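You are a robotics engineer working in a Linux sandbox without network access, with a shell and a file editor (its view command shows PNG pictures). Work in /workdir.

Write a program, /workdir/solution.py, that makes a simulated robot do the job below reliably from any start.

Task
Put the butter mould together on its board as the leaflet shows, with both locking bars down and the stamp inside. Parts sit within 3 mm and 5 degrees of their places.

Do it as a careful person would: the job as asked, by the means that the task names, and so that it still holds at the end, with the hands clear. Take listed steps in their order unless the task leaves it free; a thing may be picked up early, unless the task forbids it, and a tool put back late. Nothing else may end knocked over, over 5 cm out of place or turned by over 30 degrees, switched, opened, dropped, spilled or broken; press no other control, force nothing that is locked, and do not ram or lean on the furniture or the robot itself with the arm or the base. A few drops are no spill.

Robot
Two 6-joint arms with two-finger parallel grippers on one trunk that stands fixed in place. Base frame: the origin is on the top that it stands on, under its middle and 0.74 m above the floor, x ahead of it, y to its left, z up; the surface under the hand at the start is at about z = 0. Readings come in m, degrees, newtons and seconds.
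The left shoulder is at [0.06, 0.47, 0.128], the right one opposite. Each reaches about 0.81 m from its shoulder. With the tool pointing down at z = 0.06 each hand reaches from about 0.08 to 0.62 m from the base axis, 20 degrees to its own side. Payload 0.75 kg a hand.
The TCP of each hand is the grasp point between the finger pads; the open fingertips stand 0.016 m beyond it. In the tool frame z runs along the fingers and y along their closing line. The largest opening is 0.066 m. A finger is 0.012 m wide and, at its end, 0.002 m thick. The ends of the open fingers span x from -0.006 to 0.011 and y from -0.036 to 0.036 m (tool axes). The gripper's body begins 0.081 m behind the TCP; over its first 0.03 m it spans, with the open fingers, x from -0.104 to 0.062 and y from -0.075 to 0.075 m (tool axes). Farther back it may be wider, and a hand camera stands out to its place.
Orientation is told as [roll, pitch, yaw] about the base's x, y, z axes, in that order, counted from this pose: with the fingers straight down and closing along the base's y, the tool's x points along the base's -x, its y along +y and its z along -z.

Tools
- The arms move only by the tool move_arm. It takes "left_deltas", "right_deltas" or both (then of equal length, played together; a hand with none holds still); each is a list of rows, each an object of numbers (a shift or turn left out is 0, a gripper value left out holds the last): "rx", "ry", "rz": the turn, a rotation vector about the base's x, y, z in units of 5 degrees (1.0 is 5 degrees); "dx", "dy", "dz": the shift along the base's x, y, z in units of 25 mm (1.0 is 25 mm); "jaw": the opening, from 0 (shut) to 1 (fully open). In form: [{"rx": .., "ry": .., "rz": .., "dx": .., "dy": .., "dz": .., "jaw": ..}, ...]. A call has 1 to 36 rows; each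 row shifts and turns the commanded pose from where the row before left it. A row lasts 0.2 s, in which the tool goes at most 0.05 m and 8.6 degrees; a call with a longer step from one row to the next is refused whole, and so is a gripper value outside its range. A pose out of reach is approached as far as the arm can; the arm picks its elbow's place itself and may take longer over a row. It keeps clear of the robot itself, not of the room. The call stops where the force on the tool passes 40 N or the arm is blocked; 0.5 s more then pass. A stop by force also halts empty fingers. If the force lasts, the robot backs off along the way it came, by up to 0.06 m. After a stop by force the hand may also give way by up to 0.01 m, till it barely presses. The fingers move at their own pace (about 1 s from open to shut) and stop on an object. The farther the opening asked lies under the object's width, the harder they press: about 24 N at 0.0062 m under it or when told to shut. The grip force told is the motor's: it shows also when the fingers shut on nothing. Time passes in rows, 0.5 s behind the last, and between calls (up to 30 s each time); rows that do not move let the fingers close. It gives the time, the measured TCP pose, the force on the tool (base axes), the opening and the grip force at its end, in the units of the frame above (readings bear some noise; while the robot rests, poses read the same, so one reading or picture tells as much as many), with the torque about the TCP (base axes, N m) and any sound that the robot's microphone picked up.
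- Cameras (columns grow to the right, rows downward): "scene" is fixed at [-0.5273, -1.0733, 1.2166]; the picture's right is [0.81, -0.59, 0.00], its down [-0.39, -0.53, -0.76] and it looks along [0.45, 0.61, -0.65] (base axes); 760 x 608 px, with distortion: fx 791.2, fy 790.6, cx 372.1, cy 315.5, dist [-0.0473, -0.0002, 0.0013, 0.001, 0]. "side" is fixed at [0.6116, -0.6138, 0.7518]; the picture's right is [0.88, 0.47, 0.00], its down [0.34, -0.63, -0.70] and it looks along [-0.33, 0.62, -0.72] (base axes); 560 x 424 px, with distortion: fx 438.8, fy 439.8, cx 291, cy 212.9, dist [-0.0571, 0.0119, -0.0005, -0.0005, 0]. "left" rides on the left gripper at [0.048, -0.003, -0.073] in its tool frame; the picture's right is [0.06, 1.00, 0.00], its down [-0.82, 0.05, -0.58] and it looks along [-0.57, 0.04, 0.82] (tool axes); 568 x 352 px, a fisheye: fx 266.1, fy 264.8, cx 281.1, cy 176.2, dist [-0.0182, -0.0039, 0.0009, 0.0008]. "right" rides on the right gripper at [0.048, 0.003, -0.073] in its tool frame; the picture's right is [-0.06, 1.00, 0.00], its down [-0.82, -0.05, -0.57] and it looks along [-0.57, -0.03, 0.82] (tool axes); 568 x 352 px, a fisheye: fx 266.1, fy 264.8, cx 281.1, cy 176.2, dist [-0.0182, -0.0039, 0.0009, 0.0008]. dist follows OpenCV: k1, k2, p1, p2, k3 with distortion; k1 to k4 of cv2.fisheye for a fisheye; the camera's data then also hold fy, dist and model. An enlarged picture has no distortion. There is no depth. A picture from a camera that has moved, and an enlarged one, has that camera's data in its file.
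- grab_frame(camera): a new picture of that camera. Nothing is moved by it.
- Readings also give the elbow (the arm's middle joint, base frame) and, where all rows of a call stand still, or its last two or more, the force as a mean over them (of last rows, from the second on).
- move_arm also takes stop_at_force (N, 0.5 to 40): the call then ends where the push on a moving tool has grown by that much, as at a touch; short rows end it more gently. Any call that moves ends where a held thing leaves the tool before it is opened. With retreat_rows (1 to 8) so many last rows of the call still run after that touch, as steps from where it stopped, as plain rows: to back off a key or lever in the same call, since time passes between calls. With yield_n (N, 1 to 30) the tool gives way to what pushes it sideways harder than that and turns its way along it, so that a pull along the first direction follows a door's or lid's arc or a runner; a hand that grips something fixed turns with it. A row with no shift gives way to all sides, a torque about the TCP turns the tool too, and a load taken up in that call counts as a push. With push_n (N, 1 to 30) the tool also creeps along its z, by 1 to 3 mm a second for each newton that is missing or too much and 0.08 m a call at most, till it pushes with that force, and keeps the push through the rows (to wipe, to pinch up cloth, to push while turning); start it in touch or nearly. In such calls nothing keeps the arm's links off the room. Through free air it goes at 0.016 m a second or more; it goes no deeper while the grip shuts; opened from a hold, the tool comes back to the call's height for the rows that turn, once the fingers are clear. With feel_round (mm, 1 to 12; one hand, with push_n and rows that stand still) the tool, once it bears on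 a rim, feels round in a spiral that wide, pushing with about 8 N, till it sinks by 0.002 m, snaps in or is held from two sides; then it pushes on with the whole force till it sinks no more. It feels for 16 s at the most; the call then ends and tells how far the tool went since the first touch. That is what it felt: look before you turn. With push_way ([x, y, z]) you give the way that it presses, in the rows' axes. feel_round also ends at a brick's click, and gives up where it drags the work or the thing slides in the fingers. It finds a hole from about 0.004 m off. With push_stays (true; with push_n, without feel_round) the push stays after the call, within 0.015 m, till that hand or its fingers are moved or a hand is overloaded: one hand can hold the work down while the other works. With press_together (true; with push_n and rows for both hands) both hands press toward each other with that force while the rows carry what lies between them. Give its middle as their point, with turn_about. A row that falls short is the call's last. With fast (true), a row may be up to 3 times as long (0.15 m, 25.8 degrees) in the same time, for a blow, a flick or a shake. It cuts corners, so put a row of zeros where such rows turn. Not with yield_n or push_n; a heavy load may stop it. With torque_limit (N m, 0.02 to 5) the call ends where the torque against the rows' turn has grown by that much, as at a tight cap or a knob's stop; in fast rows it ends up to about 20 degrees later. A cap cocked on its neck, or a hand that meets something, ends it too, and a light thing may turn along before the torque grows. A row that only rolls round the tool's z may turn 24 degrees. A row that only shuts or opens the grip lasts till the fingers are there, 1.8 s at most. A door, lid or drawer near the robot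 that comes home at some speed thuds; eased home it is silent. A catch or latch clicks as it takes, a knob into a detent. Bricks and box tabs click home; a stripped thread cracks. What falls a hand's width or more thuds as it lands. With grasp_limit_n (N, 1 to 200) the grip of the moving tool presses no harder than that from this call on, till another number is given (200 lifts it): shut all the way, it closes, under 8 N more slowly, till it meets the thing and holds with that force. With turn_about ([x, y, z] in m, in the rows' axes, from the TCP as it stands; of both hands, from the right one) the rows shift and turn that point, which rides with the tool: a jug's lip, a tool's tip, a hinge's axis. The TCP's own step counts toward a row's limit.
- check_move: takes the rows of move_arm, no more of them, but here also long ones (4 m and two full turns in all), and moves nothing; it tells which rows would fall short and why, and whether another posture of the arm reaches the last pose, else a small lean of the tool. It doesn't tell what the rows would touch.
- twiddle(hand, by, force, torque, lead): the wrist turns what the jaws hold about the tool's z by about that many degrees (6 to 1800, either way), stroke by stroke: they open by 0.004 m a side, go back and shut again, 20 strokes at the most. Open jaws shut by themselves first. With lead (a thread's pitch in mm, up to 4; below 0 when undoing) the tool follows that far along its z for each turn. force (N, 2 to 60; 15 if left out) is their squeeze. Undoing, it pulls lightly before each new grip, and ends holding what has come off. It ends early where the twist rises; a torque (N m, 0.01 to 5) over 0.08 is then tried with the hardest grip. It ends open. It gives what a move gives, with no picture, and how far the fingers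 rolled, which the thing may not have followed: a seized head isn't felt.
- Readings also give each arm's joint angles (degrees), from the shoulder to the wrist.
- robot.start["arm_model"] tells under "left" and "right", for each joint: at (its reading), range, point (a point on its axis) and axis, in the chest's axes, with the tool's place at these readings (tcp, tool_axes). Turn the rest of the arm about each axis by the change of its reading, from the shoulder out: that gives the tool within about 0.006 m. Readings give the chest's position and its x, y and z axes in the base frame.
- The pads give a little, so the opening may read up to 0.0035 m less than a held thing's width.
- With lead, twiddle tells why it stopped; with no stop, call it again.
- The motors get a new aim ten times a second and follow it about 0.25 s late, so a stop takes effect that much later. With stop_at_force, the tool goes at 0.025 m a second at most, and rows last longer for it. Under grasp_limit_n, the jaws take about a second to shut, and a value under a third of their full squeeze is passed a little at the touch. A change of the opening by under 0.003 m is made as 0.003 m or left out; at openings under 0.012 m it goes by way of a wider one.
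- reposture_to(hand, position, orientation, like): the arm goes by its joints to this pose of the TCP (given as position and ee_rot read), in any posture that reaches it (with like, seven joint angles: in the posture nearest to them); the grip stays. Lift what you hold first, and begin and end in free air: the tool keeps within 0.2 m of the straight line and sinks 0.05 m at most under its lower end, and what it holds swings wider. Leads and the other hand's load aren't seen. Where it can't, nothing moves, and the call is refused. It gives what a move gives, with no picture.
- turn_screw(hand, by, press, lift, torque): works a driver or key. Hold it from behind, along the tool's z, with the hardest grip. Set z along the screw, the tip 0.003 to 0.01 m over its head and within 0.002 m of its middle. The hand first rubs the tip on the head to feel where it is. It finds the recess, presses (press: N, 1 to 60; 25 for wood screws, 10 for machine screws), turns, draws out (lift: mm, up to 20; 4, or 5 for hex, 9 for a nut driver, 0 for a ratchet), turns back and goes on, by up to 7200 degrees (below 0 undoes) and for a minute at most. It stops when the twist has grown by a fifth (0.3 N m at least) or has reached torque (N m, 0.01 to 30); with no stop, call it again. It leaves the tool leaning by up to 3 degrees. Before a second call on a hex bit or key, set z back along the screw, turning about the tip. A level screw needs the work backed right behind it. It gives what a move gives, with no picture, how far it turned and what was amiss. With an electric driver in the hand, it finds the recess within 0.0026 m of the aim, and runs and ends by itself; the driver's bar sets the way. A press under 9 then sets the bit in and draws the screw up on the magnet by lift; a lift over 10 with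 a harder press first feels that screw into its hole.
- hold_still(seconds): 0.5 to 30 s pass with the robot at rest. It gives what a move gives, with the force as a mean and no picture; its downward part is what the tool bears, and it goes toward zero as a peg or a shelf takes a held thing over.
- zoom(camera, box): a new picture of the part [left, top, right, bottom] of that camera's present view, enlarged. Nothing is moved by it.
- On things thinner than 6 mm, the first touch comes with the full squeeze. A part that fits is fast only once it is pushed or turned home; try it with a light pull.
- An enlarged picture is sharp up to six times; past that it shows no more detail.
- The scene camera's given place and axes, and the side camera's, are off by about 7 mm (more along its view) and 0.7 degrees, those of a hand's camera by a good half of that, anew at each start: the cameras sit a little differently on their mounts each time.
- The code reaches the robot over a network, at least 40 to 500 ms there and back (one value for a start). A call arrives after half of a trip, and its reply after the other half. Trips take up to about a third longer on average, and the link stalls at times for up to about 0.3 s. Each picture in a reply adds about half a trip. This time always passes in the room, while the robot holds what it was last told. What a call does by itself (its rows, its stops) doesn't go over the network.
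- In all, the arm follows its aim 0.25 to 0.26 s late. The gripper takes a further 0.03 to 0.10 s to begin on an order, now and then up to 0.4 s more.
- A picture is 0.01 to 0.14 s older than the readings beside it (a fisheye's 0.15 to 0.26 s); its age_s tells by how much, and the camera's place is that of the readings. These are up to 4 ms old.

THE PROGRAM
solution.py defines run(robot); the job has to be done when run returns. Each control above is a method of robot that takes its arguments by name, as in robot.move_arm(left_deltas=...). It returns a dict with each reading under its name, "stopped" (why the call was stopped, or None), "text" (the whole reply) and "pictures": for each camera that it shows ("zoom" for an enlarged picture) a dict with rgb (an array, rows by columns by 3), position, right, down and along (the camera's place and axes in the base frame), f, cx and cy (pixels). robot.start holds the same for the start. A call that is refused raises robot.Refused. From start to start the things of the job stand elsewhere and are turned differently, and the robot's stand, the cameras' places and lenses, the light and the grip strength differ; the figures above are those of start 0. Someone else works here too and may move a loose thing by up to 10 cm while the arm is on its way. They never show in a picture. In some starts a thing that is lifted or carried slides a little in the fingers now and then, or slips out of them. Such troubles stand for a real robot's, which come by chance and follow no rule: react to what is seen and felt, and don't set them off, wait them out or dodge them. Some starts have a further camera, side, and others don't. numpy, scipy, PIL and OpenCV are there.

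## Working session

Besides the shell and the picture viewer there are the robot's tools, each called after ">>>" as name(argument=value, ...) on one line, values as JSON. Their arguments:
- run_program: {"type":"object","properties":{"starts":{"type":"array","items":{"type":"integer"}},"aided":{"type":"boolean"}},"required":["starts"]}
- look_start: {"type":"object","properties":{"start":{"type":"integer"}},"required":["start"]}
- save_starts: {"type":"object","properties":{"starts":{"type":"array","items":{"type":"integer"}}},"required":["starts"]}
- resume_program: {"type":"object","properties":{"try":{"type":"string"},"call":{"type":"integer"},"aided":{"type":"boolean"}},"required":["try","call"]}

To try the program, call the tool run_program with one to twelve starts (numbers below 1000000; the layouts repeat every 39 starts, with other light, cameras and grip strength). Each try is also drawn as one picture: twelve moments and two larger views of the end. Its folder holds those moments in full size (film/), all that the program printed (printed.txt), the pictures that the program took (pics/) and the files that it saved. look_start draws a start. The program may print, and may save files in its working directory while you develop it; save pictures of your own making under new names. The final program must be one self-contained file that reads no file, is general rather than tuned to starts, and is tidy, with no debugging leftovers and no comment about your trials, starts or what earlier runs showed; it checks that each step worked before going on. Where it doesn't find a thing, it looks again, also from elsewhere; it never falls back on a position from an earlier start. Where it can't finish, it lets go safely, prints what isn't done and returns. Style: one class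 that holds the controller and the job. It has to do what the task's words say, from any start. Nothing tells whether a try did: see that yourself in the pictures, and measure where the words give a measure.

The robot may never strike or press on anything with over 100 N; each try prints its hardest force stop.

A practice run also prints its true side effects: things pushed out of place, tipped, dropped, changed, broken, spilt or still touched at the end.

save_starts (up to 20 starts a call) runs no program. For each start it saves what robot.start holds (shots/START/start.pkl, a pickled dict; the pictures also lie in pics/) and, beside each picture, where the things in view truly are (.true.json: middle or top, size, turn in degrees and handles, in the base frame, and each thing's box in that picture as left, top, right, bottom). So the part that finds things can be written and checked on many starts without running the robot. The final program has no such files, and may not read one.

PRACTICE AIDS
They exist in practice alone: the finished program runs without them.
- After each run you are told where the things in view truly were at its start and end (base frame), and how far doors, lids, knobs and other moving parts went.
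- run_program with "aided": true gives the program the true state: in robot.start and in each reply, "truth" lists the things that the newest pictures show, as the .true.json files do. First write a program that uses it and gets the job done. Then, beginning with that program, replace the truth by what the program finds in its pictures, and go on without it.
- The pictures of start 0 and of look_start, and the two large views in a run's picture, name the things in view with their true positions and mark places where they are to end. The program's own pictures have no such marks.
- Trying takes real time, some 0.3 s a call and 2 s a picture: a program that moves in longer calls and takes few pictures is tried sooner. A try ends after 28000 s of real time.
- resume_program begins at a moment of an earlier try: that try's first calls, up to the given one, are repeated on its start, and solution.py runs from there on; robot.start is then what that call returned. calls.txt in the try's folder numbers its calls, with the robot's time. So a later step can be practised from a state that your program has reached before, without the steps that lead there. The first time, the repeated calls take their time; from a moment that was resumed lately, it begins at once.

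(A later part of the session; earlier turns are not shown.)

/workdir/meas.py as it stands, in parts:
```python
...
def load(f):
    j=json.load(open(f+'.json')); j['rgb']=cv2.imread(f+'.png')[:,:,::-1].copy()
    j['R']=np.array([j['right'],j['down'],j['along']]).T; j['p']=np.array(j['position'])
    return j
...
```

```bash
cd /workdir && cat src/h_act.py src/dev.py build.py st.sh vs.py ed.py
```

```text
    # ---- Taking and setting ----

    def confirm(self, arm, part, zooms):
        """Looks at a part from the hand, and makes sure that it is where it was thought to be."""
        edges = self.look(arm, part.T[:3, 3], zooms)
        if self.support(edges, part) < 0.6:
            if part is not arm.held:
                self.forget(part)
            raise LookupError(f"the {part.kind} is not where it was")
        return edges

    def check_grooves(self, side, edges):
        """Makes sure that a side is not the other way round."""
        turned = Record(kind="side", T=side.T @ upright(0, 0, 0, np.pi))
        others = [self.visible_edges(e.view, turned, without(self.parts, [side]) + [turned]) for e in edges if e.part is side]
        if self.support([self.match_edges(e, 2.5) for e in others if len(e.point)], turned) > self.support(edges, side) + 0.03:
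            side.T = turned.T
            raise LookupError("the side's grooves face the other way")

    def pick(self, arm, part, grip):
        width = GRIP_WIDTH[part.kind] * MM
        self.travel(arm, raised(part.T @ grip, 0.07), width + 30 * MM)
        self.confirm(arm, part, (WIDE,))
        self.settle(arm, raised(part.T @ grip, 0.046), spread((3, 3, 5), 1.5), width + 15 * MM)
        edges = self.confirm(arm, part, (NEAR,))
        if part.kind == "side":
            self.check_grooves(part, edges)
        if not self.settle(arm, part.T @ grip, spread((1.2, 1.2, 2), 1)):
            raise LookupError(f"the fingers did not get round the {part.kind}")
        self.set_fingers(arm, 0)
        if abs(arm.opening - width + 1 * MM) > 3 * MM:
            raise LookupError(f"the fingers missed the {part.kind}")
        arm.held, arm.grip, arm.square_grip, part.seat = part, inv(arm.tool) @ part.T, inv(grip), None
        self.follow(arm, [raised(arm.tool, 0.04)])
        self.confirm(arm, part, (NEAR, WIDE))

    def release(self, arm, seat):
        """Takes the load off the part, opens the fingers a little and draws them straight up."""
        part = arm.held
        self.send(arm, [np.r_[0, 0, np.clip(arm.force[2] / STIFFNESS, 0, 12 * MM), 0, 0, 0]])
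        arm.held, part.seat = None, seat
        self.set_fingers(arm, (GRIP_WIDTH[part.kind] + (10 if part.kind == "bar" else 18)) * MM)
        self.follow(arm, [raised(arm.tool, 0.015), raised(arm.tool, 0.05)])

    def true_seat(self, part, seat):
        """The seat's pose, moved with the grooves and notches of the sides as these really stand."""
        sides = [side for side in self.parts if side.kind == "side" and side.seat is not None]
        if part.kind == "side":
            return self.board.T @ seat
        nominal = np.array([[seat[0, 3], side.seat[1, 3], 70 * MM] for side in sides])
        actual = np.array([carry(inv(self.board.T) @ side.T @ inv(side.seat), point) for side, point in zip(sides, nominal)])
        shift, line = (actual - nominal).mean(0), actual[1] - actual[0]
        return self.board.T @ pose(seat[:3, 3] + shift * [1, 1, 0], (0, 0, -line[0] / line[1])) @ pose(-seat[:3, 3]) @ seat

    def steer(self, arm, goal, sink, gain, turns=(1, 1, 1)):
        """One step that sinks the held part and corrects its place and its turn toward the goal."""
        T = arm.held.T
        miss = twist(T, goal)
        turn = gap(T, goal)[3:]
        turn = T[:3, :3] @ (np.sign(turn) * np.clip(0.8 * (np.abs(turn) - 0.25 * DEG), 0, 2.5 * DEG) * turns)
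        shift = np.r_[np.clip(gain * miss[:2], -4 * MM, 4 * MM), -sink]
        self.nudge(arm, np.r_[shift + np.cross(turn, arm.tool[:3, 3] - T[:3, 3]), turn])

    def work_in(self, arm, seat, lead):
        """Lowers the held part along its entry, feeling sideways where it rests on a rim. Gives whether it got home."""
        part, stuck, baseline = arm.held, 0, []
        for height, shift, tilt in ENTRIES[part.kind]:
            for _ in range(24):
                frame = self.true_seat(part, seat) @ lead
                goal = frame @ pose((shift * MM, 0, height * MM), (0, tilt * DEG, 0)) @ inv(lead)
                miss = carry(inv(frame), part.T[:3, 3]) - [shift * MM, 0, height * MM]
                load = arm.force[2] - np.median(baseline or [arm.force[2]])
                self.trace(part, frame, lead, height, load, stuck)
                if load < 3:
                    stuck, aside = 0, np.hypot(*miss[:2])
                    if height and miss[2] < 0.9 * MM and abs(miss[0]) < 0.8 * MM:
                        break
                    sink = np.clip(miss[2] - 4 * MM, 2 * MM, 6 * MM) if height == 0 or miss[2] > 2 * MM else max(miss[2], 0)
                    self.steer(arm, goal, sink, 0.6)
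                    if len(baseline) < 3:
                        baseline.append(arm.force[2])
                elif height == 0 and miss[2] < 1.5 * MM:
                    return True
                elif stuck < len(SEARCH):
                    if stuck % 4 == 0:
                        self.look(arm, goal[:3, 3], (NEAR,))
                    goal = frame @ pose((0, SEARCH[stuck] * MM, 0)) @ inv(frame) @ goal
                    self.steer(arm, goal, np.clip((4.5 - load) / STIFFNESS, 0, 1 * MM), 1.0, (1, 0, 1))
                    stuck += 1
                else:
                    return False
            else:
                return False
        return False

    def trace(self, *a):
        pass

    def insert(self, arm, seat):
        part = arm.held
        height, shift, tilt = ENTRIES[part.kind][0]
        lead = upright(0, 0, 0, 90 * DEG if part.kind == "stamp" else 0)
        if (inv(arm.grip) @ arm.mount)[:3, 3] @ lead[:3, 0] < 0:
            lead = lead @ upright(0, 0, 0, np.pi)

        def above(extra):
            start = lead @ pose((shift * MM, 0, height * MM + extra), (0, tilt * DEG, 0)) @ inv(lead)
            return self.true_seat(part, seat) @ start @ inv(arm.grip)

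        self.travel(arm, above(0.03))
        self.confirm(arm, self.board, (NEAR, WIDE))
        for _ in range(8):
            self.settle(arm, above(0.011), spread((2, 2, 4), 1))
            self.look(arm, (self.board.T @ seat)[:3, 3], (NEAR, WIDE), fixed=True)
            if self.work_in(arm, seat, lead):
                self.steer(arm, part.T, 2.5 * MM, 0)
                self.look(arm, part.T[:3, 3], (NEAR, WIDE))
                if np.abs(carry(inv(self.board.T @ seat) @ part.T, self.models[part.kind].body) - self.models[part.kind].body)[:, 2].max() < 2 * MM:
                    return self.release(arm, seat)
            self.send(arm, [np.r_[0, 0, np.clip(arm.force[2] / STIFFNESS, 0, 12 * MM), 0, 0, 0]])
            self.follow(arm, [raised(arm.tool, above(0.02)[2, 3] - arm.tool[2, 3])], pace=8 * MM)
        raise RuntimeError(f"the {part.kind} does not go into its place")

    def set_down(self, arm, goal):
        """Stands the held part on the table."""
        part = arm.held
        self.travel(arm, raised(goal, 0.035) @ inv(arm.grip))
        self.look(arm, goal[:3, 3], (NEAR, WIDE))
        self.settle(arm, raised(goal, 0.012) @ inv(arm.grip), spread((4, 4, 4), 1))
        baseline = arm.force[2]
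        for _ in range(14):
            self.steer(arm, goal, 2.5 * MM, 0.3)
            if arm.force[2] - baseline > 3.5:
                break
        self.release(arm, None)

    def move_part(self, kind):
        part, arm, grip, goal, seat = self.plan(kind)
        for other in without(self.arms, [arm]):
            self.park(other)
        if arm.held is None:
            self.pick(arm, part, grip)
        if seat is None:
            self.set_down(arm, goal)
        else:
            self.insert(arm, seat)
        self.confirm(arm, part, (NEAR, WIDE))

    # ---- The job ----

    def draw_back(self):
        """Lifts the hands straight up and clear of the parts; an empty hand first lets go of what it may touch."""
        for arm in self.arms:
            if arm.tool[2, 3] < 0.15:
                if arm.held is None and arm.opening < 35 * MM:
                    self.set_fingers(arm, max(arm.opening + 10 * MM, 26 * MM))
                self.follow(arm, [raised(arm.tool, 0.17 - arm.tool[2, 3])], pace=10 * MM)

    def left_to_do(self):
        return [kind for kind in PLACES for part in self.parts + self.lost
                if part.kind == kind and (part.seat is None or part in self.lost)]

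    def assemble(self):
        for _ in range(25):
            try:
                self.draw_back()
                self.survey()
                while self.left_to_do():
                    self.move_part(self.left_to_do()[0])
                return
            except LookupError as setback:
                print(f"Looking again: {setback}.")
        raise RuntimeError("too many setbacks")

    def job(self):
        try:
            for arm in self.arms:
                self.find_mount(arm)
            self.assemble()
            print("The mould is put together.")
        except (RuntimeError, self.robot.Refused) as trouble:
            print(f"Giving up: {trouble}. Not in place: {', '.join(self.left_to_do())}.")
        for arm in self.arms:
            self.park(arm)

import time, pickle, os, traceback, sys, builtins
KIND={'mould board':'board','grooved mould side':'side','mould end':'end','notched locking bar':'bar','butter stamp':'stamp'}
def fmt(g): return '[%6.2f %6.2f %6.2f |%6.2f %6.2f %6.2f]'%(*(g[:3]/MM),*(g[3:]/DEG))
def true_things(start):
    import json,glob
    th={}
    for f in glob.glob(f'/workdir/shots/{start%39}/pics/*.true.json'):
        for t in json.load(open(f))['things']: th[(t['name'],tuple(t['centre']))]=t
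    return list(th.values())
def true_parts(things):
    return [Record(kind=KIND[t['name']],seat=None,T=upright(*t['centre'][:2],0,(t['yaw']+(90 if KIND[t['name']] in('end','bar') else 0))*DEG)) for t in things if t['name'] in KIND]
def true_leaflet(things):
    for t in things:
        if 'leaflet' in t['name']: return upright(*t['centre'][:2],0,(t['yaw']+90)*DEG)@pose((-.0965,0,0))
def overlay(view,edges):
    im=(255*np.clip(view.rgb[:,:,::-1]/255,0,1)**.7).astype('u1'); s=1.5
    im=cv2.resize(im,None,fx=s,fy=s,interpolation=cv2.INTER_CUBIC)
    for e in edges:
        if e.view is view:
            for uv,o,f,fr in zip(e.uv,e.miss,e.found,e.free):
                c=(0,0,255) if not f else (0,255,255) if abs(o)>1 else (255,255,0) if fr else (0,255,0)
                cv2.circle(im,tuple(np.round(((uv+.5)*s-.5)*8).astype(int)),7,c,-1,cv2.LINE_AA,3)
    return im
class Spy:
    def __init__(s,robot): s.r=robot; s.start=robot.start; s.n=0; s.Refused=robot.Refused; s.last=robot.start; s.wall=0
    def __getattr__(s,k):
        def f(**a):
            s.n+=1; t=time.time(); r=getattr(s.r,k)(**a); s.wall+=time.time()-t
            if 't' in r and 'left_position' in r: s.last=r
            return r
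        return f
class Dev(MouldBuilder):
    def __init__(self,robot):
        self.t0=time.time(); self.nlook=0; os.makedirs('o',exist_ok=True)
        super().__init__(Spy(robot))
    def P(self,*a):
        open('out.txt','a').write('%4d %4.0f '%(self.robot.n,time.time()-self.t0)+' '.join(('%.3f'%x if isinstance(x,float) else str(x)) for x in a)+'\n')
    def cheat(self):
        th=true_things(int(os.getcwd().split('start')[-1].split('_')[0]))
        self.parts=true_parts(th); self.board=[p for p in self.parts if p.kind=='board'][0]; self.leaflet=true_leaflet(th); self.lost=[]
    def look(self,arm,centre,*a,**k):
        before=arm.tool; grip=arm.grip; state=pickle.dumps((self.parts,self.board,self.arms,self.fixed)) if KEEP else None
        edges=super().look(arm,centre,*a,**k)
        views=list({id(e.view):e.view for e in edges}.values()); parts=list({id(e.part):e.part for e in edges}.values())
        self.P('  look',arm.name[0],len(views),'d',fmt(twist(before,arm.tool)),'grip '+fmt(gap(grip,arm.grip)) if arm.held else '',' '.join('%s%s%.2f'%(p.kind[:2],'*' if p is arm.held else '',self.support(edges,p)) for p in parts))
        if views:
            ims=[overlay(v,edges) for v in views]; h=max(i.shape[0] for i in ims)
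            cv2.imwrite('o/%04d.jpg'%self.robot.n,np.hstack([np.pad(i,((0,h-i.shape[0]),(0,0),(0,0))) for i in ims]),[1,88])
        if KEEP: open('o/%04d.pkl'%self.robot.n,'wb').write(state)
        return edges
    def send(self,arm,moves,opening=None):
        before=arm.read
        try: super().send(arm,moves,opening)
        except LookupError as e: self.P('  STOPPED',e,self.robot.last['stopped']); raise
        with open('sends.txt','a') as f:
            print(self.robot.n,arm.name[0],len(moves),*np.round(self.joint_moves(arm,twist(before,arm.read))/DEG,2),*np.round(self.joint_moves(arm,twist(arm.read,arm.aim))/DEG,2),*arm.force,arm.opening,file=f)
    def trace(self,part,frame,lead,height,load,stuck):
        self.P('   step',part.kind,'to',height,fmt(gap(frame,part.T@lead)),'load %.1f'%load,'stuck %d'%stuck if stuck else '')
    def plan(self,kind):
        r=super().plan(kind); part,arm,grip,goal,seat=r
        self.P('PLAN',kind,arm.name,'tilt %.0f'%(np.arccos(-grip[2,2])/DEG),np.round(grip[:3,3]*1000),'from',np.round(part.T[:2,3],3),'to',np.round(goal[:3,3],3),'RELAY' if seat is None else '')
        return r
    def work_in(self,arm,seat,lead):
        n=self.robot.n; r=super().work_in(arm,seat,lead); self.P('WORK',arm.held.kind,r,'calls',self.robot.n-n); return r
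    def release(self,arm,seat):
        p=arm.held
        if seat is not None: self.P('RELEASE',fmt(gap(self.board.T@seat,p.T)),arm.force,'board',np.round(self.board.T[:2,3]*1000,1))
        super().release(arm,seat)
    def scan(self):
        views=super().scan()
        self.P('SCAN',''.join(v.eye.name[0] if v.eye.name!='side' else 'x' for v in views),'lost',[p.kind for p in self.lost],' '.join('%s(%.0f,%.0f,%.0f)'%(p.kind[:2],*p.T[:2,3]/MM,yaw_of(p.T)/DEG) for p in self.parts if p.seat is None))
        edges=[self.match_edges(e,2.5) for e in self.edges_of(views,self.parts)]
        ims=[cv2.resize(overlay(v,edges),(700,620),interpolation=cv2.INTER_AREA) for v in views]
        while len(ims)%3: ims.append(ims[0]*0)
        cv2.imwrite('o/%04d.jpg'%self.robot.n,np.vstack([np.hstack(ims[k:k+3]) for k in range(0,len(ims),3)]),[1,88])
        return views
    def forget(self,part):
        self.P('FORGET',part.kind,np.round(part.T[:3,3],3)); super().forget(part)
#EXP
KEEP=False
VERBOSE=False
def run(robot):
    d=Dev(robot)
    def say(*a,**k):
        if 'file' not in k: d.P('SAY',*a)
        builtins.print(*a,**k)
    globals()['print']=say
    try:
        if CHEAT: d.cheat()
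        d.job()
    except Exception:
        d.P(traceback.format_exc()); print(traceback.format_exc()[-600:])
    d.P('END sim',d.robot.last['t'],'robot wall',d.robot.wall)
import sys,glob,os
os.chdir('/workdir/src')
core=''.join(open(f).read() for f in sorted(glob.glob('[a-h]_*.py')))
a=sys.argv[1:]
if a and a[0]=='final':
    out=core+'\ndef run(robot):\n    MouldBuilder(robot).job()\n'
else:
    exp=[x for x in a if x.endswith('.py')]
    out=core+open('dev.py').read().replace('#EXP',open(exp[0]).read() if exp else '')+'CHEAT=%s\n'%('cheat' in a)+''.join(x+'\n' for x in a if '=' in x)
compile(out,'solution.py','exec')
open('/workdir/'+('lib.py' if 'lib' in a else 'solution.py'),'w').write(out)
#!/bin/bash
# summary of the runs with a prefix
for d in runs/$1*; do echo "== $d $(grep -c 'WORK.*True' $d/out.txt) ok, $(grep -c 'WORK.*False' $d/out.txt) retries, $(grep -c RELAY $d/out.txt) relays; $(tail -1 $d/out.txt)"; grep "SAY\|STOPPED\|Error\|FORGET\|WORK.*False" $d/out.txt | grep -v "put together"| cut -c1-170 | head -${2:-8}; done
import sys,cv2,numpy as np,glob
d=sorted(glob.glob('runs/%s*'%sys.argv[1]))[-1]
ims=[]
for n in sys.argv[2:]:
    i=cv2.imread(d+'/o/%04d.jpg'%int(n));cv2.putText(i,n,(5,25),0,0.9,(0,255,255),2);ims.append(i)
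W=max(i.shape[1] for i in ims);rows=[];cur=[]
W=max(W,1700)
for i in ims:
    if sum(c.shape[1] for c in cur)+i.shape[1]>W+10: rows.append(cur);cur=[]
    cur.append(i)
rows.append(cur)
o=[]
for r in rows:
    h=max(i.shape[0] for i in r);x=np.hstack([np.pad(i,((0,h-i.shape[0]),(0,0),(0,0))) for i in r]);o.append(np.pad(x,((0,0),(0,W+10-x.shape[1]),(0,0))))
o=np.vstack(o);s=min(1,2000/o.shape[1],1600/o.shape[0])
cv2.imwrite('m.png',cv2.resize(o,None,fx=s,fy=s,interpolation=cv2.INTER_AREA))
def sub(f,a,b):
    s=open('/workdir/src/'+f).read(); assert a in s,(f,a); open('/workdir/src/'+f,'w').write(s.replace(a,b))
def cut(f,start,end,new):
    s=open('/workdir/src/'+f).read(); i=s.index(start); j=len(s) if end is None else s.index(end,i); open('/workdir/src/'+f,'w').write(s[:i]+new+s[j:])
```

```bash
cd /workdir && ls runs/013_start41 runs/013_start41/film | head -40; cat runs/013_start41/printed.txt | head -40; grep -n "STOPPED\|PLAN\|FORGET" runs/013_start41/out.txt | head -30; grep -n "STOPPED\|PLAN\|FORGET" runs/013_start44/out.txt | head -30
```

```text
runs/013_start41:
calls.txt
film
film.png
o
out.txt
pics
printed.txt
sends.txt
solution.py

runs/013_start41/film:
00_0s.png
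01_47s.png
02_82s.png
03_120s.png
04_176s.png
05_243s.png
06_337s.png
07_462s.png
08_633s.png
09_739s.png
10_868s.png
11_979s.png
Looking again: the side's grooves face the other way.
Looking again: the side's grooves face the other way.
Looking again: the bar slipped out of the fingers.
Looking again: the bar is not where it was.
Looking again: the bar is not where it was.
Looking again: the bar is not where it was.
Looking again: the bar is not where it was.
Looking again: the bar is not where it was.
Looking again: the bar is not where it was.
Looking again: the bar is not where it was.
Looking again: the bar is not where it was.
Looking again: the bar is not where it was.
Looking again: the bar is not where it was.
Looking again: the bar is not where it was.
Looking again: the bar is not where it was.
Looking again: the bar is not where it was.
Looking again: the bar is not where it was.
Looking again: the bar is not where it was.
Looking again: the bar is not where it was.
Looking again: the bar is not where it was.
Looking again: the bar is not where it was.
Looking again: the bar is not where it was.
Looking again: the bar is not where it was.
Looking again: the bar is not where it was.
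Looking again: the bar is not where it was.
Giving up: too many setbacks. Not in place: bar, stamp.
2:  13   50 PLAN side left tilt 0 [ 0.  0. 41.] from [0.352 0.281] to [0.36  0.045 0.014] 
7:  30   83 PLAN side left tilt 0 [ 0.  0. 41.] from [0.352 0.281] to [0.36  0.045 0.014] 
36:  74  155 PLAN side left tilt 8 [ 0.  0. 41.] from [0.175 0.324] to [ 0.348 -0.03   0.014] 
41:  90  190 PLAN side left tilt 16 [ 0.  0. 41.] from [0.175 0.324] to [ 0.348 -0.03   0.014] 
78: 137  284 PLAN end right tilt 8 [ 0.  0. 38.] from [ 0.248 -0.29 ] to [0.299 0.016 0.022] 
123: 195  394 PLAN end right tilt 16 [ 0.  0. 38.] from [ 0.162 -0.232] to [ 0.41  -0.     0.022] 
170: 254  494 PLAN bar right tilt 8 [ 0.  0. 25.] from [ 0.378 -0.339] to [0.272 0.02  0.056] 
399: 497  892 PLAN bar right tilt 24 [ 0.  0. 25.] from [ 0.252 -0.16 ] to [ 0.437 -0.004  0.056] 
402: 506  907 FORGET bar [ 0.252 -0.16   0.041]
403: 506  907   STOPPED the bar slipped out of the fingers stopped in row 4 (right hand): the held thing left the tool; the commanded pose is now the measured one
406: 518  933 PLAN bar right tilt 24 [ 0.  0. 25.] from [ 0.138 -0.675] to [ 0.436 -0.004  0.056] 
408: 520  942 FORGET bar [ 0.138 -0.674  0.   ]
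411: 531  961 PLAN bar left tilt 24 [ 0.  0. 25.] from [0.611 0.584] to [ 0.435 -0.004  0.056] 
413: 534  970 FORGET bar [ 0.611  0.584 -0.   ]
416: 545  988 PLAN bar right tilt 16 [ 0.  0. 25.] from [ 0.126 -0.675] to [ 0.435 -0.004  0.056] 
418: 548  997 FORGET bar [ 0.126 -0.675  0.   ]
421: 559 1018 PLAN bar right tilt 24 [ 0.  0. 25.] from [ 0.139 -0.675] to [ 0.436 -0.004  0.056] 
423: 561 1023 FORGET bar [ 0.139 -0.675 -0.   ]
426: 572 1044 PLAN bar right tilt 24 [ 0.  0. 25.] from [ 0.139 -0.675] to [ 0.436 -0.004  0.056] 
429: 576 1052 FORGET bar [ 0.139 -0.675  0.   ]
432: 588 1075 PLAN bar right tilt 24 [ 0.  0. 25.] from [ 0.139 -0.675] to [ 0.436 -0.004  0.056] 
435: 592 1082 FORGET bar [ 0.139 -0.675  0.   ]
438: 604 1106 PLAN bar right tilt 24 [ 0.  0. 25.] from [ 0.134 -0.675] to [ 0.436 -0.004  0.056] 
441: 608 1112 FORGET bar [ 0.134 -0.675  0.   ]
444: 620 1136 PLAN bar right tilt 24 [ 0.  0. 25.] from [ 0.139 -0.675] to [ 0.436 -0.004  0.056] 
447: 624 1143 FORGET bar [ 0.139 -0.675  0.   ]
450: 636 1165 PLAN bar right tilt 24 [ 0.  0. 25.] from [ 0.12  -0.674] to [ 0.436 -0.004  0.056] 
452: 638 1169 FORGET bar [ 0.12  -0.675 -0.   ]
455: 649 1190 PLAN bar right tilt 24 [ 0.  0. 25.] from [ 0.141 -0.674] to [ 0.436 -0.003  0.056] 
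458: 653 1196 FORGET bar [ 0.141 -0.675 -0.   ]
2:  13   52 PLAN side left tilt 8 [ 0.  0. 41.] from [ 0.166 -0.023] to [0.351 0.014 0.014] 
38:  62  164 PLAN side left tilt 0 [ 0.  0. 41.] from [0.388 0.384] to [0.22 0.04 0.  ] RELAY
44:  90  245 PLAN side right tilt 8 [ 0.  0. 41.] from [0.22  0.041] to [ 0.416 -0.025  0.014] 
82: 143  364 PLAN end right tilt 0 [ 0.  0. 38.] from [ 0.364 -0.252] to [ 0.352 -0.055  0.022] 
126: 200  485 PLAN end right tilt 0 [ 0.  0. 38.] from [ 0.138 -0.183] to [ 0.14 -0.04  0.  ] RELAY
132: 220  539 PLAN end right tilt 2 [ 2. -1. 40.] from [ 0.136 -0.18 ] to [ 0.14 -0.04  0.  ] RELAY
135: 230  568 PLAN end left tilt 8 [ 0.  0. 38.] from [ 0.139 -0.039] to [0.411 0.038 0.022] 
177: 286  677 PLAN bar right tilt 0 [ 0.  0. 25.] from [ 0.322 -0.361] to [ 0.335 -0.079  0.056] 
225: 347  804 PLAN bar right tilt 0 [ 0.  0. 25.] from [ 0.472 -0.236] to [0.22 0.   0.  ] RELAY
228: 359  826 FORGET bar [ 0.472 -0.237  0.037]
229: 359  826   STOPPED the bar slipped out of the fingers stopped in row 4 (right hand): the held thing left the tool; the commanded pose is now the measured one
233: 382  883 PLAN bar right tilt 0 [ 0.  0. 25.] from [ 0.49  -0.227] to [0.22 0.   0.  ] RELAY
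235: 384  891 FORGET bar [ 0.49  -0.226 -0.   ]
240: 417  970 PLAN bar right tilt 0 [ 0.  0. 25.] from [ 0.49  -0.227] to [0.22 0.   0.  ] RELAY
242: 420  980 FORGET bar [ 0.489 -0.227 -0.   ]
247: 453 1059 PLAN bar right tilt 0 [ 0.  0. 25.] from [ 0.49  -0.227] to [0.22 0.   0.  ] RELAY
249: 456 1070 FORGET bar [ 0.489 -0.227 -0.   ]
254: 489 1151 PLAN bar right tilt 0 [ 0.  0. 25.] from [ 0.489 -0.227] to [0.22 0.   0.  ] RELAY
256: 492 1162 FORGET bar [ 0.489 -0.227 -0.   ]
260: 514 1214 PLAN bar right tilt 0 [ 0.  0. 25.] from [ 0.489 -0.227] to [0.22 0.   0.  ] RELAY
262: 516 1221 FORGET bar [ 0.489 -0.227 -0.   ]
267: 549 1305 PLAN bar right tilt 0 [ 0.  0. 25.] from [ 0.488 -0.227] to [0.22 0.   0.  ] RELAY
269: 552 1314 FORGET bar [ 0.489 -0.228 -0.   ]
276: 609 1464 PLAN bar right tilt 0 [ 0.  0. 25.] from [ 0.488 -0.227] to [0.22 0.   0.  ] RELAY
278: 612 1475 FORGET bar [ 0.488 -0.228 -0.   ]
285: 669 1640 PLAN bar right tilt 0 [ 0.  0. 25.] from [ 0.488 -0.227] to [0.18 0.   0.  ] RELAY
287: 672 1653 FORGET bar [ 0.487 -0.227 -0.   ]
292: 705 1731 PLAN bar right tilt 0 [ 0.  0. 25.] from [ 0.488 -0.227] to [0.18 0.   0.  ] RELAY
294: 708 1742 FORGET bar [ 0.487 -0.226 -0.   ]
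301: 765 1882 PLAN bar right tilt 0 [ 0.  0. 25.] from [ 0.487 -0.227] to [0.18 0.   0.  ] RELAY
```

```bash
cd /workdir && python3 -c "
import pickle
s=pickle.load(open('shots/0/start.pkl','rb'))
import pprint
pprint.pprint(s['arm_model'])
print(s.keys())
"; head -c 1500 runs/013_start41/calls.txt; echo; sed -n 495,512p runs/013_start41/calls.txt | cut -c1-250
```

```text
{'left': {'at': [52.06, 16.93, 0.0, 70.08, 0.06, 94.23, 51.55],
          'axis': [[0.0, 0.0, -1.0],
                   [0.7886, 0.6149, 0.0],
                   [0.0, 0.0, 0.0],
                   [0.7886, 0.6149, 0.0],
                   [-0.614, 0.7875, -0.0522],
                   [0.7887, 0.6148, -0.001],
                   [0.0141, -0.0164, 0.9998]],
          'point': [[0.06, 0.47, -0.048],
                    [0.06, 0.47, 0.0],
                    [0.06, 0.47, 0.0],
                    [0.1487, 0.3562, 0.2697],
                    [0.2716, 0.1987, 0.2801],
                    [0.333, 0.1199, 0.2854],
                    [0.3315, 0.1216, 0.1806]],
          'range': [[-175.0, 175.0],
                    [-104.0, 70.0],
                    [0.0, 0.0],
                    [2.0, 178.0],
                    [-175.0, 175.0],
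                    [-105.0, 126.0],
                    [-175.0, 175.0]],
          'slides': [False, False, False, False, False, False, False],
          'tcp': [0.3302, 0.1232, 0.0857],
          'tool_axes': [[-0.9999, 0.008, 0.0134],
                        [0.0082, 0.9998, 0.0163],
                        [-0.0133, 0.0164, -0.9998]]},
 'right': {'at': [49.83, 4.82, 0.0, 77.76, 0.16, 98.45, 49.49],
           'axis': [[0.0, 0.0, 1.0],
                    [-0.7641, 0.6451, 0.0],
                    [0.0, 0.0, 0.0],
                    [-0.7641, 0.6451, 0.0],
                    [0.6397, 0.7577, 0.1292],
                    [-0.7643, 0.6448, 0.0028],
                    [-0.0137, -0.0119, -0.9998]],
           'point': [[0.06, -0.47, -0.048],
                     [0.06, -0.47, 0.0],
                     [0.06, -0.47, 0.0],
                     [0.1145, -0.4054, 0.294],
                     [0.2425, -0.2539, 0.3198],
                     [0.3064, -0.1781, 0.3327],
                     [0.305, -0.1793, 0.228]],
           'range': [[-175.0, 175.0],
                     [-104.0, 70.0],
                     [0.0, 0.0],
                     [2.0, 178.0],
                     [-175.0, 175.0],
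                     [-105.0, 126.0],
                     [-175.0, 175.0]],
           'slides': [False, False, False, False, False, False, False],
           'tcp': [0.3038, -0.1805, 0.133],
           'tool_axes': [[-0.9999, -0.0054, 0.013],
                         [-0.0055, 0.9999, -0.0118],
                         [-0.0129, -0.0119, -0.9998]]}}
dict_keys(['stopped', 'text', 't', 'left_position', 'left_ee_rot', 'left_wrist_force', 'left_torque', 'left_grip_width', 'left_grip_force', 'left_joint angles', 'left_elbow', 'right_position', 'right_ee_rot', 'right_wrist_force', 'right_torque', 'right_grip_width', 'right_grip_force', 'right_joint angles', 'right_elbow', 'chest position', 'chest axes', 'pictures', 'arm_model'])
1 0.3 s zoom
2 0.8 s zoom
3 1.3 s zoom
4 1.8 s zoom
5 2.1 s zoom
6 11.7 s zoom
7 12.1 s zoom
8 13.6 s zoom
9 14.0 s zoom
10 15.5 s zoom
11 15.9 s zoom
12 16.2 s zoom
13 18.8 s zoom
14 22.1 s move_arm
15 26.5 s move_arm
16 26.8 s zoom
17 28.6 s move_arm
18 28.8 s zoom
19 30.1 s move_arm
20 32.9 s move_arm
21 33.1 s zoom
22 33.5 s zoom
23 33.9 s zoom
24 35.0 s zoom
25 35.4 s zoom
26 36.4 s zoom
27 36.8 s zoom
28 38.0 s zoom
29 38.4 s zoom
30 38.8 s zoom
31 46.9 s move_arm
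32 47.2 s zoom
33 49.0 s move_arm
34 49.3 s zoom
35 51.2 s move_arm
36 52.1 s move_arm
37 53.1 s move_arm
38 54.1 s move_arm
39 55.0 s move_arm
40 56.4 s move_arm
41 57.9 s move_arm
42 58.2 s zoom
43 58.6 s zoom
44 63.8 s move_arm
45 64.0 s zoom
46 64.4 s zoom
47 66.1 s move_arm
48 67.0 s move_arm
49 67.3 s zoom
50 67.7 s zoom
51 68.2 s zoom
52 68.6 s zoom
53 70.0 s move_arm
54 70.9 s move_arm
55 71.9 s move_arm
56 72.8 s move_arm
57 73.8 s move_arm
58 74.8 s move_arm
59 75.7 s move_arm
60 76.7 s move_arm
61 77.7 s move_arm
62 78.6 s move_arm
63 79.6 s move_arm
64 80.6 s move_arm
65 81.5 s move_arm
66 82.5 s move_arm
67 83.5 s move_arm
68 83.8 s zoom
69 84.2 s zoom
70 85.4 s move_arm
71 87.0 s move_arm
72 88.7 s move_arm
73 89.0 s zoom
74 89.4 s zoom
75 94.4 s move_arm
76 94.6 s zoom
77 96.6 s move_arm
78 96.8 s zoom
79 98.2 s move_arm
80 100.9 s move_arm
81 101.2 s zoom
82 101.6 s zoom
83 102.0 s zoom
84 103.4 s zoom
85 103.7 s zoom
86 105.0 s zoom
87 105.4 s zoom
88 106.9 s zoom
89 107.2 s zoom
90 107.6 s zo
495 517.9 s move_arm
496 518.2 s zoom
497 518.5 s zoom
498 525.6 s move_arm
499 525.9 s zoom
500 528.0 s move_arm
501 528.3 s zoom
502 530.2 s move_arm
503 531.2 s move_arm
504 532.2 s move_arm
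505 533.6 s move_arm
506 535.4 s move_arm
507 536.8 s move_arm
508 540.0 s move_arm
509 540.2 s zoom
510 540.6 s zoom
511 541.0 s zoom
512 543.0 s zoom
```

View /workdir/runs/013_start41/film.png

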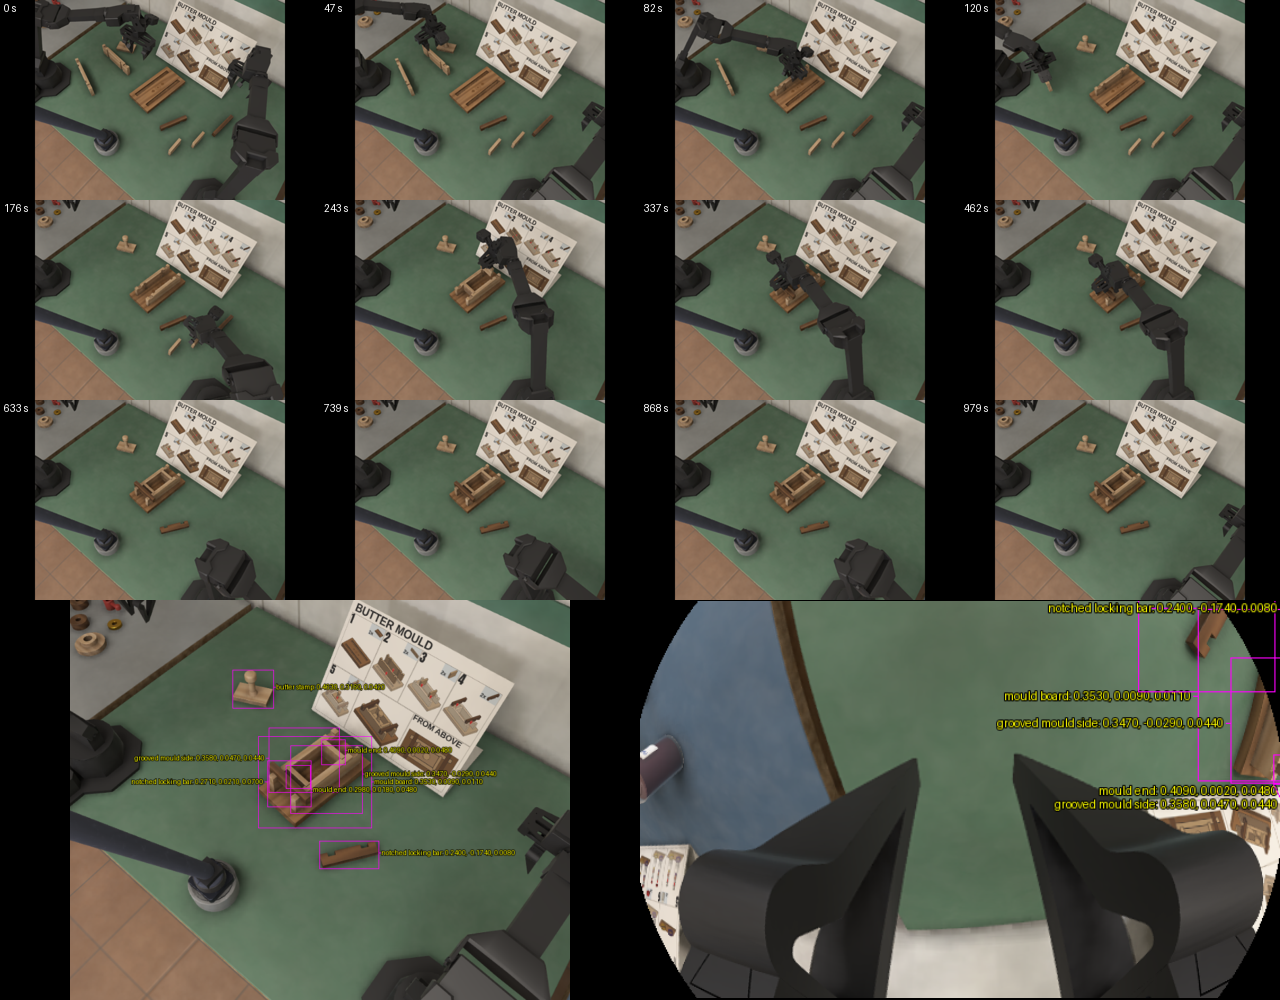

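```bash
cd /workdir && sed -n 1,60p runs/013_start46/out.txt | grep -v step | cut -c1-200; sed -n 28,50p runs/013_start46/sends.txt | cut -c1-150
```

```text
  12   45 SCAN sssllrrxxx lost [] bo(164,76,91) ba(195,-152,106) en(-42,-273,13) si(281,196,-83) si(-126,72,54) st(11,214,77) ba(227,-384,115) en(47,-123,25)
  13   49 PLAN side left tilt 0 [ 0.  0. 41.] from [0.281 0.196] to [0.126 0.075 0.014] 
  16   61   look l 1 d [  0.99   0.19   0.44 | -1.38  -0.09   0.18]  bo0.90 si0.97
  18   63   look l 1 d [ -0.17  -0.22  -0.27 | -0.05   0.13  -0.09]  bo0.97 si0.97
  24   73   look l 2 d [ -0.16   0.15   0.49 |  0.14   0.18   0.02] grip [ -0.31  -0.08  -0.39 |  0.25  -0.25  -0.12] bo0.99 si*0.92
  27   82   look l 2 d [  4.91  -2.80   1.52 | -0.23  -0.73   0.12] grip [  0.28  -0.04  -0.14 | -0.02  -0.06   0.08] bo1.00 ba1.00 si*0.97 st1.00
  32   90   look l 4 d [ -0.56  -0.44  -0.60 |  0.00  -0.28  -0.04] grip [ -0.03   0.12   0.19 |  0.10   0.32  -0.09] bo0.92 ba1.00 si*0.97 st0.92 en1.00
  45  106 WORK side True calls 13
  48  110   look l 2 d [  0.17  -0.23   1.36 |  0.01   0.35   0.06] grip [ -0.13  -0.05  -0.21 | -0.11  -0.13  -0.07] bo0.97 ba1.00 si*0.96 st1.00
  48  110 RELEASE [  0.30   0.29   0.08 | -0.63  -0.18  -0.08] [-1.5  5.4 15.8] board [163.5  76.6]
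  53  117   look l 2 d [  0.32  -0.12  -0.03 |  0.04   0.15   0.04]  bo1.00 ba1.00 si0.99 st0.88 en1.00
  53  117 PLAN side left tilt 8 [ 0.  0. 41.] from [-0.126  0.072] to [0.201 0.078 0.014] 
  55  122   look l 1 d [  0.89  -2.10  -0.23 | -0.20  -0.38  -0.28]  bo1.00 si0.96 st0.93
  57  125   look l 1 d [ -0.10  -0.05   0.85 |  0.09   0.03   0.00]  bo1.00 si1.00 st0.98
  58  127 SAY Looking again: the fingers did not get round the side.
  70  146 SCAN sssllrrxxx lost [] bo(163,78,91) ba(194,-152,106) en(-42,-272,13) si(-126,73,54) st(11,214,77) ba(226,-383,115) en(47,-122,25)
  70  146 PLAN side left tilt 8 [ 0.  0. 41.] from [-0.126  0.073] to [0.201 0.078 0.014] 
  72  152   look l 1 d [  3.24  -2.03  -0.77 | -0.32   0.12  -0.02]  bo1.00 si0.96 st1.00
  74  154   look l 1 d [ -0.23  -0.07   0.06 |  0.02   0.02  -0.01]  si0.95
  81  165   look l 2 d [  0.09   0.08   0.29 | -0.01  -0.05   0.00] grip [  0.08   0.99  -0.20 | -0.44   0.30   0.13] si*0.92 bo1.00 st1.00
  84  172   look l 2 d [ -0.38   0.42   0.70 |  0.19   0.04   0.03] grip [ -0.03  -0.07  -0.09 | -0.07   0.09   0.01] bo1.00 si*0.80 st0.98 en1.00 ba0.99 si0.92
  89  181   look l 4 d [  0.02  -0.18   0.14 |  0.14  -0.04  -0.05] grip [ -0.07   0.03   0.02 |  0.03   0.08   0.01] bo1.00 si*0.80 st0.96 ba0.99 si0.98
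56 l 12 -0.1 0.13 -0.39 0.11 0.12 0.2 -34.22 42.27 -37.42 -0.57 -2.79 -8.31 0.6 2.1 -0.4 0.0315
58 l 13 -0.07 0.02 -0.05 0.0 0.02 0.04 -50.78 66.58 -47.29 -1.62 -15.09 -12.7 0.1 2.6 -0.3 0.0315
59 l 1 -0.06 0.13 -0.26 -0.02 0.15 -0.14 -50.55 66.46 -47.21 -1.59 -15.1 -12.37 1.0 1.9 -0.9 0.0416
60 l 4 -0.01 -1.2 -3.63 -0.08 4.48 0.66 -50.78 64.3 -44.54 -1.22 -16.06 -13.1 -0.1 0.6 -1.2 0.0416
71 l 12 -9.95 26.1 -31.12 -0.09 5.81 4.12 -28.39 83.1 -97.46 0.11 16.12 12.96 -0.6 -0.8 0.9 0.0465
73 l 4 0.04 3.15 0.99 -0.13 -3.06 -0.63 -28.24 83.33 -101.91 -0.56 20.38 13.63 0.6 0.2 1.1 0.0315
75 l 5 -0.06 3.88 3.19 0.05 -6.8 -0.75 -28.33 81.85 -104.86 -0.99 24.61 14.67 0.0 -0.4 -0.7 0.0315
76 l 1 -0.13 0.05 0.02 -0.05 0.34 0.01 -28.38 80.63 -104.93 -0.68 24.62 14.43 -1.8 -2.2 -0.5 0.0315
77 l 1 -0.06 -0.01 -0.03 -0.01 0.26 -0.13 -28.37 80.59 -105.61 -0.53 24.67 14.54 1.1 0.0 -1.2 0.0315
78 l 1 -0.01 -0.07 -0.06 0.05 -0.38 0.05 -28.28 80.68 -105.45 -0.51 24.92 14.54 -0.8 -2.2 0.2 0.0154
79 l 4 -0.04 -1.99 -4.07 0.14 6.6 0.5 -28.18 81.53 -104.03 -0.34 22.17 14.3 -0.6 0.4 -2.6 0.0154
82 l 19 0.4 -1.42 -13.7 0.11 15.4 1.1 7.77 51.4 -39.12 -0.23 -15.6 10.34 0.0 0.3 -2.7 0.0154
85 l 24 0.01 -0.07 -0.02 -0.01 -0.01 0.01 44.03 17.79 28.59 -0.08 -53.5 6.53 -0.6 0.0 -2.8 0.0154
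90 l 1 0.03 -0.01 -0.18 -0.01 0.09 0.04 44.8 15.71 32.98 -1.06 -57.34 4.41 -0.8 -1.0 -2.6 0.0154
91 l 1 -0.02 -0.25 0.11 0.02 -0.37 -0.05 45.57 13.77 37.83 -1.97 -60.87 2.27 -2.2 -3.1 -0.3 0.0154
92 l 1 0.01 -0.01 -0.0 0.0 0.01 0.01 46.21 12.06 41.54 -2.63 -64.07 0.08 -1.4 -2.9 -0.1 0.0154
93 l 1 0.01 -0.01 -0.0 0.0 0.01 0.01 46.85 10.34 45.25 -3.29 -67.28 -2.12 -1.7 -3.1 -0.9 0.0154
94 l 1 0.01 -0.02 0.02 -0.02 0.02 -0.09 47.49 8.62 48.95 -3.91 -70.51 -4.2 -1.4 -2.4 -0.6 0.0154
95 l 1 0.0 -0.0 -0.02 0.0 0.02 0.0 48.14 6.87 52.71 -4.57 -73.75 -6.38 -0.8 -2.5 -1.1 0.0154
96 l 1 0.01 -0.03 0.05 0.0 -0.02 0.0 48.8 5.19 56.33 -5.22 -76.93 -8.54 -1.3 -1.8 -1.1 0.0154
97 l 1 0.01 -0.01 -0.0 0.0 0.01 0.01 49.45 3.47 60.03 -5.87 -80.16 -10.73 -1.4 -1.8 -1.2 0.0154
98 l 1 -0.01 -0.12 0.15 -0.02 -0.13 -0.02 50.14 1.88 63.57 -6.52 -83.26 -12.8 -0.8 -1.7 -1.6 0.0154
99 l 1 0.01 -0.01 -0.0 0.0 0.01 0.01 50.77 0.23 67.17 -7.11 -86.41 -14.99 -0.3 -2.1 -1.4 0.0154
```

View /workdir/runs/013_start46/film.png

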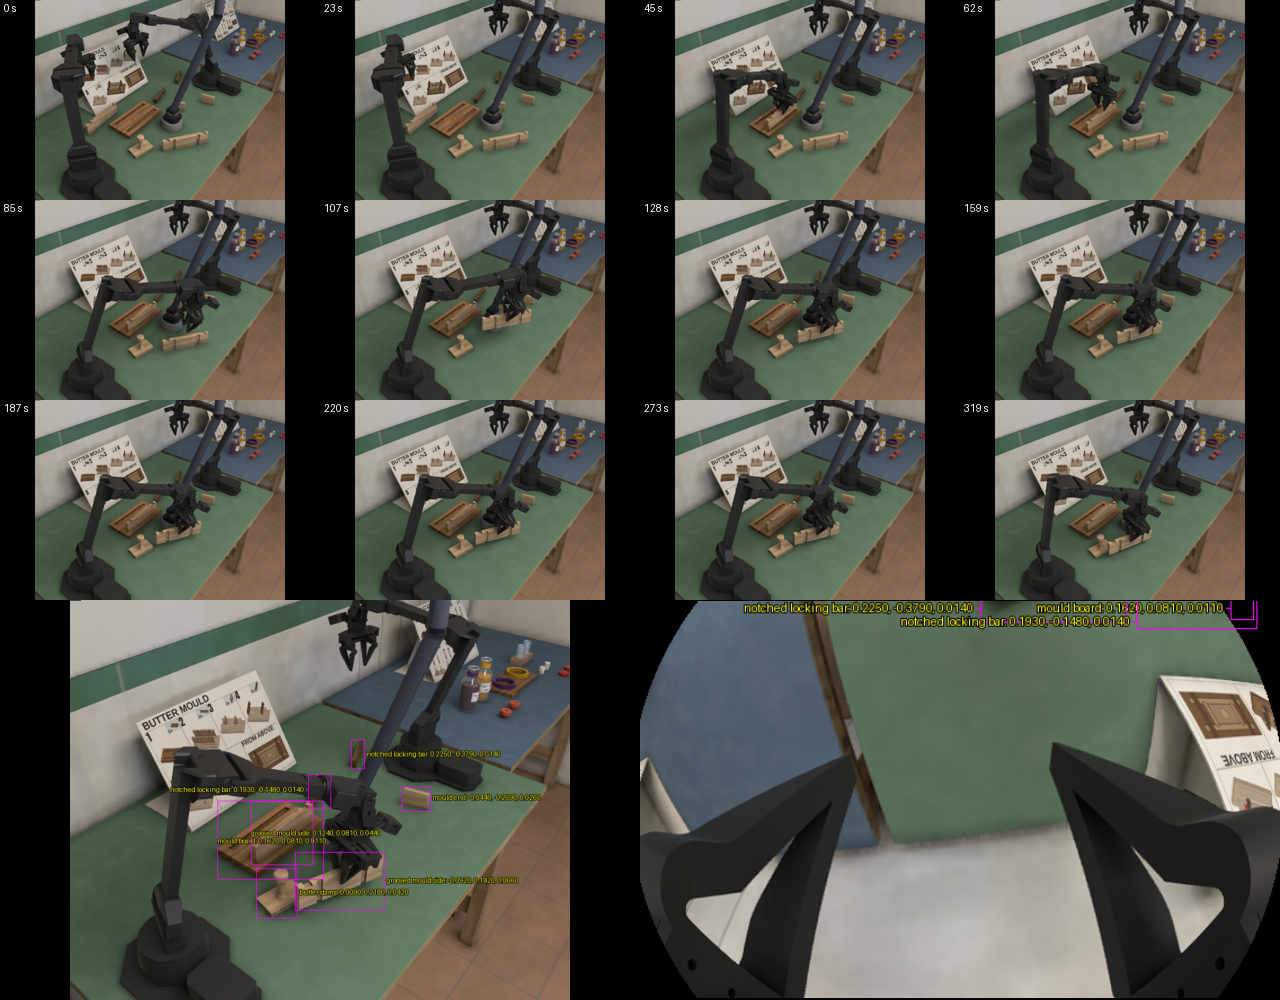

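```bash
cd /workdir && cat > /tmp/exp5.py <<'EOF'
import numpy as np
from scipy.spatial.transform import Rotation
def run(robot):
    s=robot.start
    r=robot.move_arm(left_deltas=[dict(dz=1.5)]*2)
    p=np.array(r['left_position']); print(p, r['left_ee_rot'])
    def show(r):
        print({k:v for k,v in r.items() if k not in('pictures','text') and not k.startswith('right')}); print(r['text'][:1500])
    d=(np.array([-0.126,0.072,p[2]])-p)/0.025
    show(robot.check_move(left_deltas=[dict(dx=d[0]/10,dy=d[1]/10)]*10))
    show(robot.check_move(left_deltas=[dict(dy=1)]*4))
    show(robot.check_move(left_deltas=[dict(dy=-10),dict(dy=-20),dict(dy=30)]))
    show(robot.move_arm(left_deltas=[dict(dx=d[0]/10,dy=d[1]/10)]*10))
    show(robot.move_arm(left_deltas=[dict(dy=1)]*2))
EOF
cp /tmp/exp5.py solution.py
```

```text
(no output)
```

>>> resume_program(try="013_start46", call=53, aided=true)

```text
start 46: the program ran to its end; ended at 68 s after 6 calls; force stops 0; side effects: none; picture: runs/014_start46/film.png
truly, at the start (base frame, m): mould board middle [0.162, 0.08, 0.011], turned -89.0 degrees; grooved mould side middle [-0.127, 0.076, 0.03], turned 54.0 degrees; mould end middle [0.045, -0.119, 0.026], turned -65.0 degrees; notched locking bar middle [0.225, -0.379, 0.014], turned 25.0 degrees; grooved mould side middle [0.279, 0.2, 0.03], turned -83.0 degrees; mould end middle [-0.044, -0.269, 0.026], turned -77.0 degrees; notched locking bar middle [0.193, -0.148, 0.014], turned 16.0 degrees; butter stamp middle [0.009, 0.218, 0.042], turned -102.0 degrees; mould leaflet middle [0.439, -0.018, 0.133], turned -89.0 degrees
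truly, at the end (base frame, m): mould board middle [0.162, 0.081, 0.011], turned -89.0 degrees; grooved mould side middle [-0.127, 0.076, 0.03], turned 54.0 degrees; mould end middle [0.045, -0.119, 0.026], turned -65.0 degrees; notched locking bar middle [0.225, -0.379, 0.014], turned 25.0 degrees; grooved mould side middle [0.124, 0.081, 0.044], turned -89.0 degrees; mould end middle [-0.044, -0.269, 0.026], turned -77.0 degrees; notched locking bar middle [0.193, -0.148, 0.014], turned 16.0 degrees; butter stamp middle [0.009, 0.218, 0.042], turned -102.0 degrees
ft_grip_force': 0.1, 'left_joint angles': [102.3, 10.9, 0.0, 85.8, -4.4, 87.0, 11.6], 'left_elbow': [0.036, 0.357, 0.4109], 'left hand out of reach, approached as far as the arm can': "row 1 (row 1: the arm would meet the robot's body; short by 0.02 m and 0.0 degrees)", "left joints allow a turn about the tool's z of": [0.0, -30.0], 'chest position': [-0.0, 0.0002, 0.1279], 'chest axes': [[1.0, 0.0, 0.0], [0.0, 1.0, 0.0], [0.0, 0.0, 1.0]], 'truth': [{'name': 'mould board', 'centre': [0.162, 0.081, 0.011], 'size': [0.25, 0.13, 0.022], 'yaw': -89.0, 'tilt': 0, 'foot_top_z': [0.0, 0.022]}, {'name': 'grooved mould side', 'centre': [-0.127, 0.076, 0.03], 'size': [0.21, 0.016, 0.06], 'yaw': 54.0, 'tilt': 0, 'foot_top_z': [0.0, 0.06]}, {'name': 'mould end', 'centre': [0.045, -0.119, 0.026], 'size': [0.012, 0.069, 0.052], 'yaw': -65.0, 'tilt': 0, 'foot_top_z': [0.0, 0.052]}, {'name': 'notched locking bar', 'centre': [0.225, -0.379, 0.014], 'size': [0.016, 0.128, 0.028], 'yaw': 25.0, 'tilt': 0, 'foot_top_z': [0.0, 0.028]}, {'name': 'grooved mould side', 'centre': [0.124, 0.081, 0.044], 'size': [0.21, 0.016, 0.06], 'yaw': -89.0, 'tilt': 0, 'foot_top_z': [0.014, 0.074]}, {'name': 'mould end', 'centre': [-0.044, -0.269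, 0.026], 'size': [0.012, 0.069, 0.052], 'yaw': -77.0, 'tilt': 0, 'foot_top_z': [0.0, 0.052]}, {'name': 'notched locking bar', 'centre': [0.193, -0.148, 0.014], 'size': [0.016, 0.128, 0.028], 'yaw': 16.0, 'tilt': 0, 'foot_top_z': [0.0, 0.028]}, {'name': 'butter stamp', 'centre': [0.009, 0.218, 0.042], 'size': [0.097, 0.058, 0.084], 'yaw': -102.0, 'tilt': 0, 'foot_top_z': [0.0, 0.084]}]}
t: 67.5
left_position: [-0.0098, 0.0757, 0.1771]
left_ee_rot: [5.1, 2.7, -90.9]
left_wrist_force: [-1.2, -2.9, 1.4]
left_torque: [0.03, -0.04, -0.05]
left_grip_width: 0.0347
left_grip_force: 0.1
left_joint angles: [102.3, 10.9, 0.0, 85.8, -4.4, 87.0, 11.6]
left_elbow: [0.036, 0.357, 0.4109]
left hand out of reach, approached as far as the arm can: row 1 (row 1: the arm would meet the robot's body; short by 0.02 m and 0.0 degrees)
right_position: [0.319, -0.4903, 0.251]
right_ee_rot: [1.6, -1.3, -6.2]
right_wrist_force: [-0.4, 0.5, 0.9]
right_torque: [-0.02, 0.0, 0.0]
right_grip_width: 0.0661
right_grip_force: 0.1
right_joint angles: [-5.7, -19.5, 0.0, 105.7, 1.6, 92.5, 0.5]
right_elbow: [0.016, -0.4661, 0.431]
left joints allow a turn about the tool's z of: [0.0, -30.0]
chest position: [-0.0, 0.0002, 0.1279]
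chest axes: [[1.0, 0.0, 0.0], [0.0, 1.0, 0.0], [0.0, 0.0, 1.0]]
```

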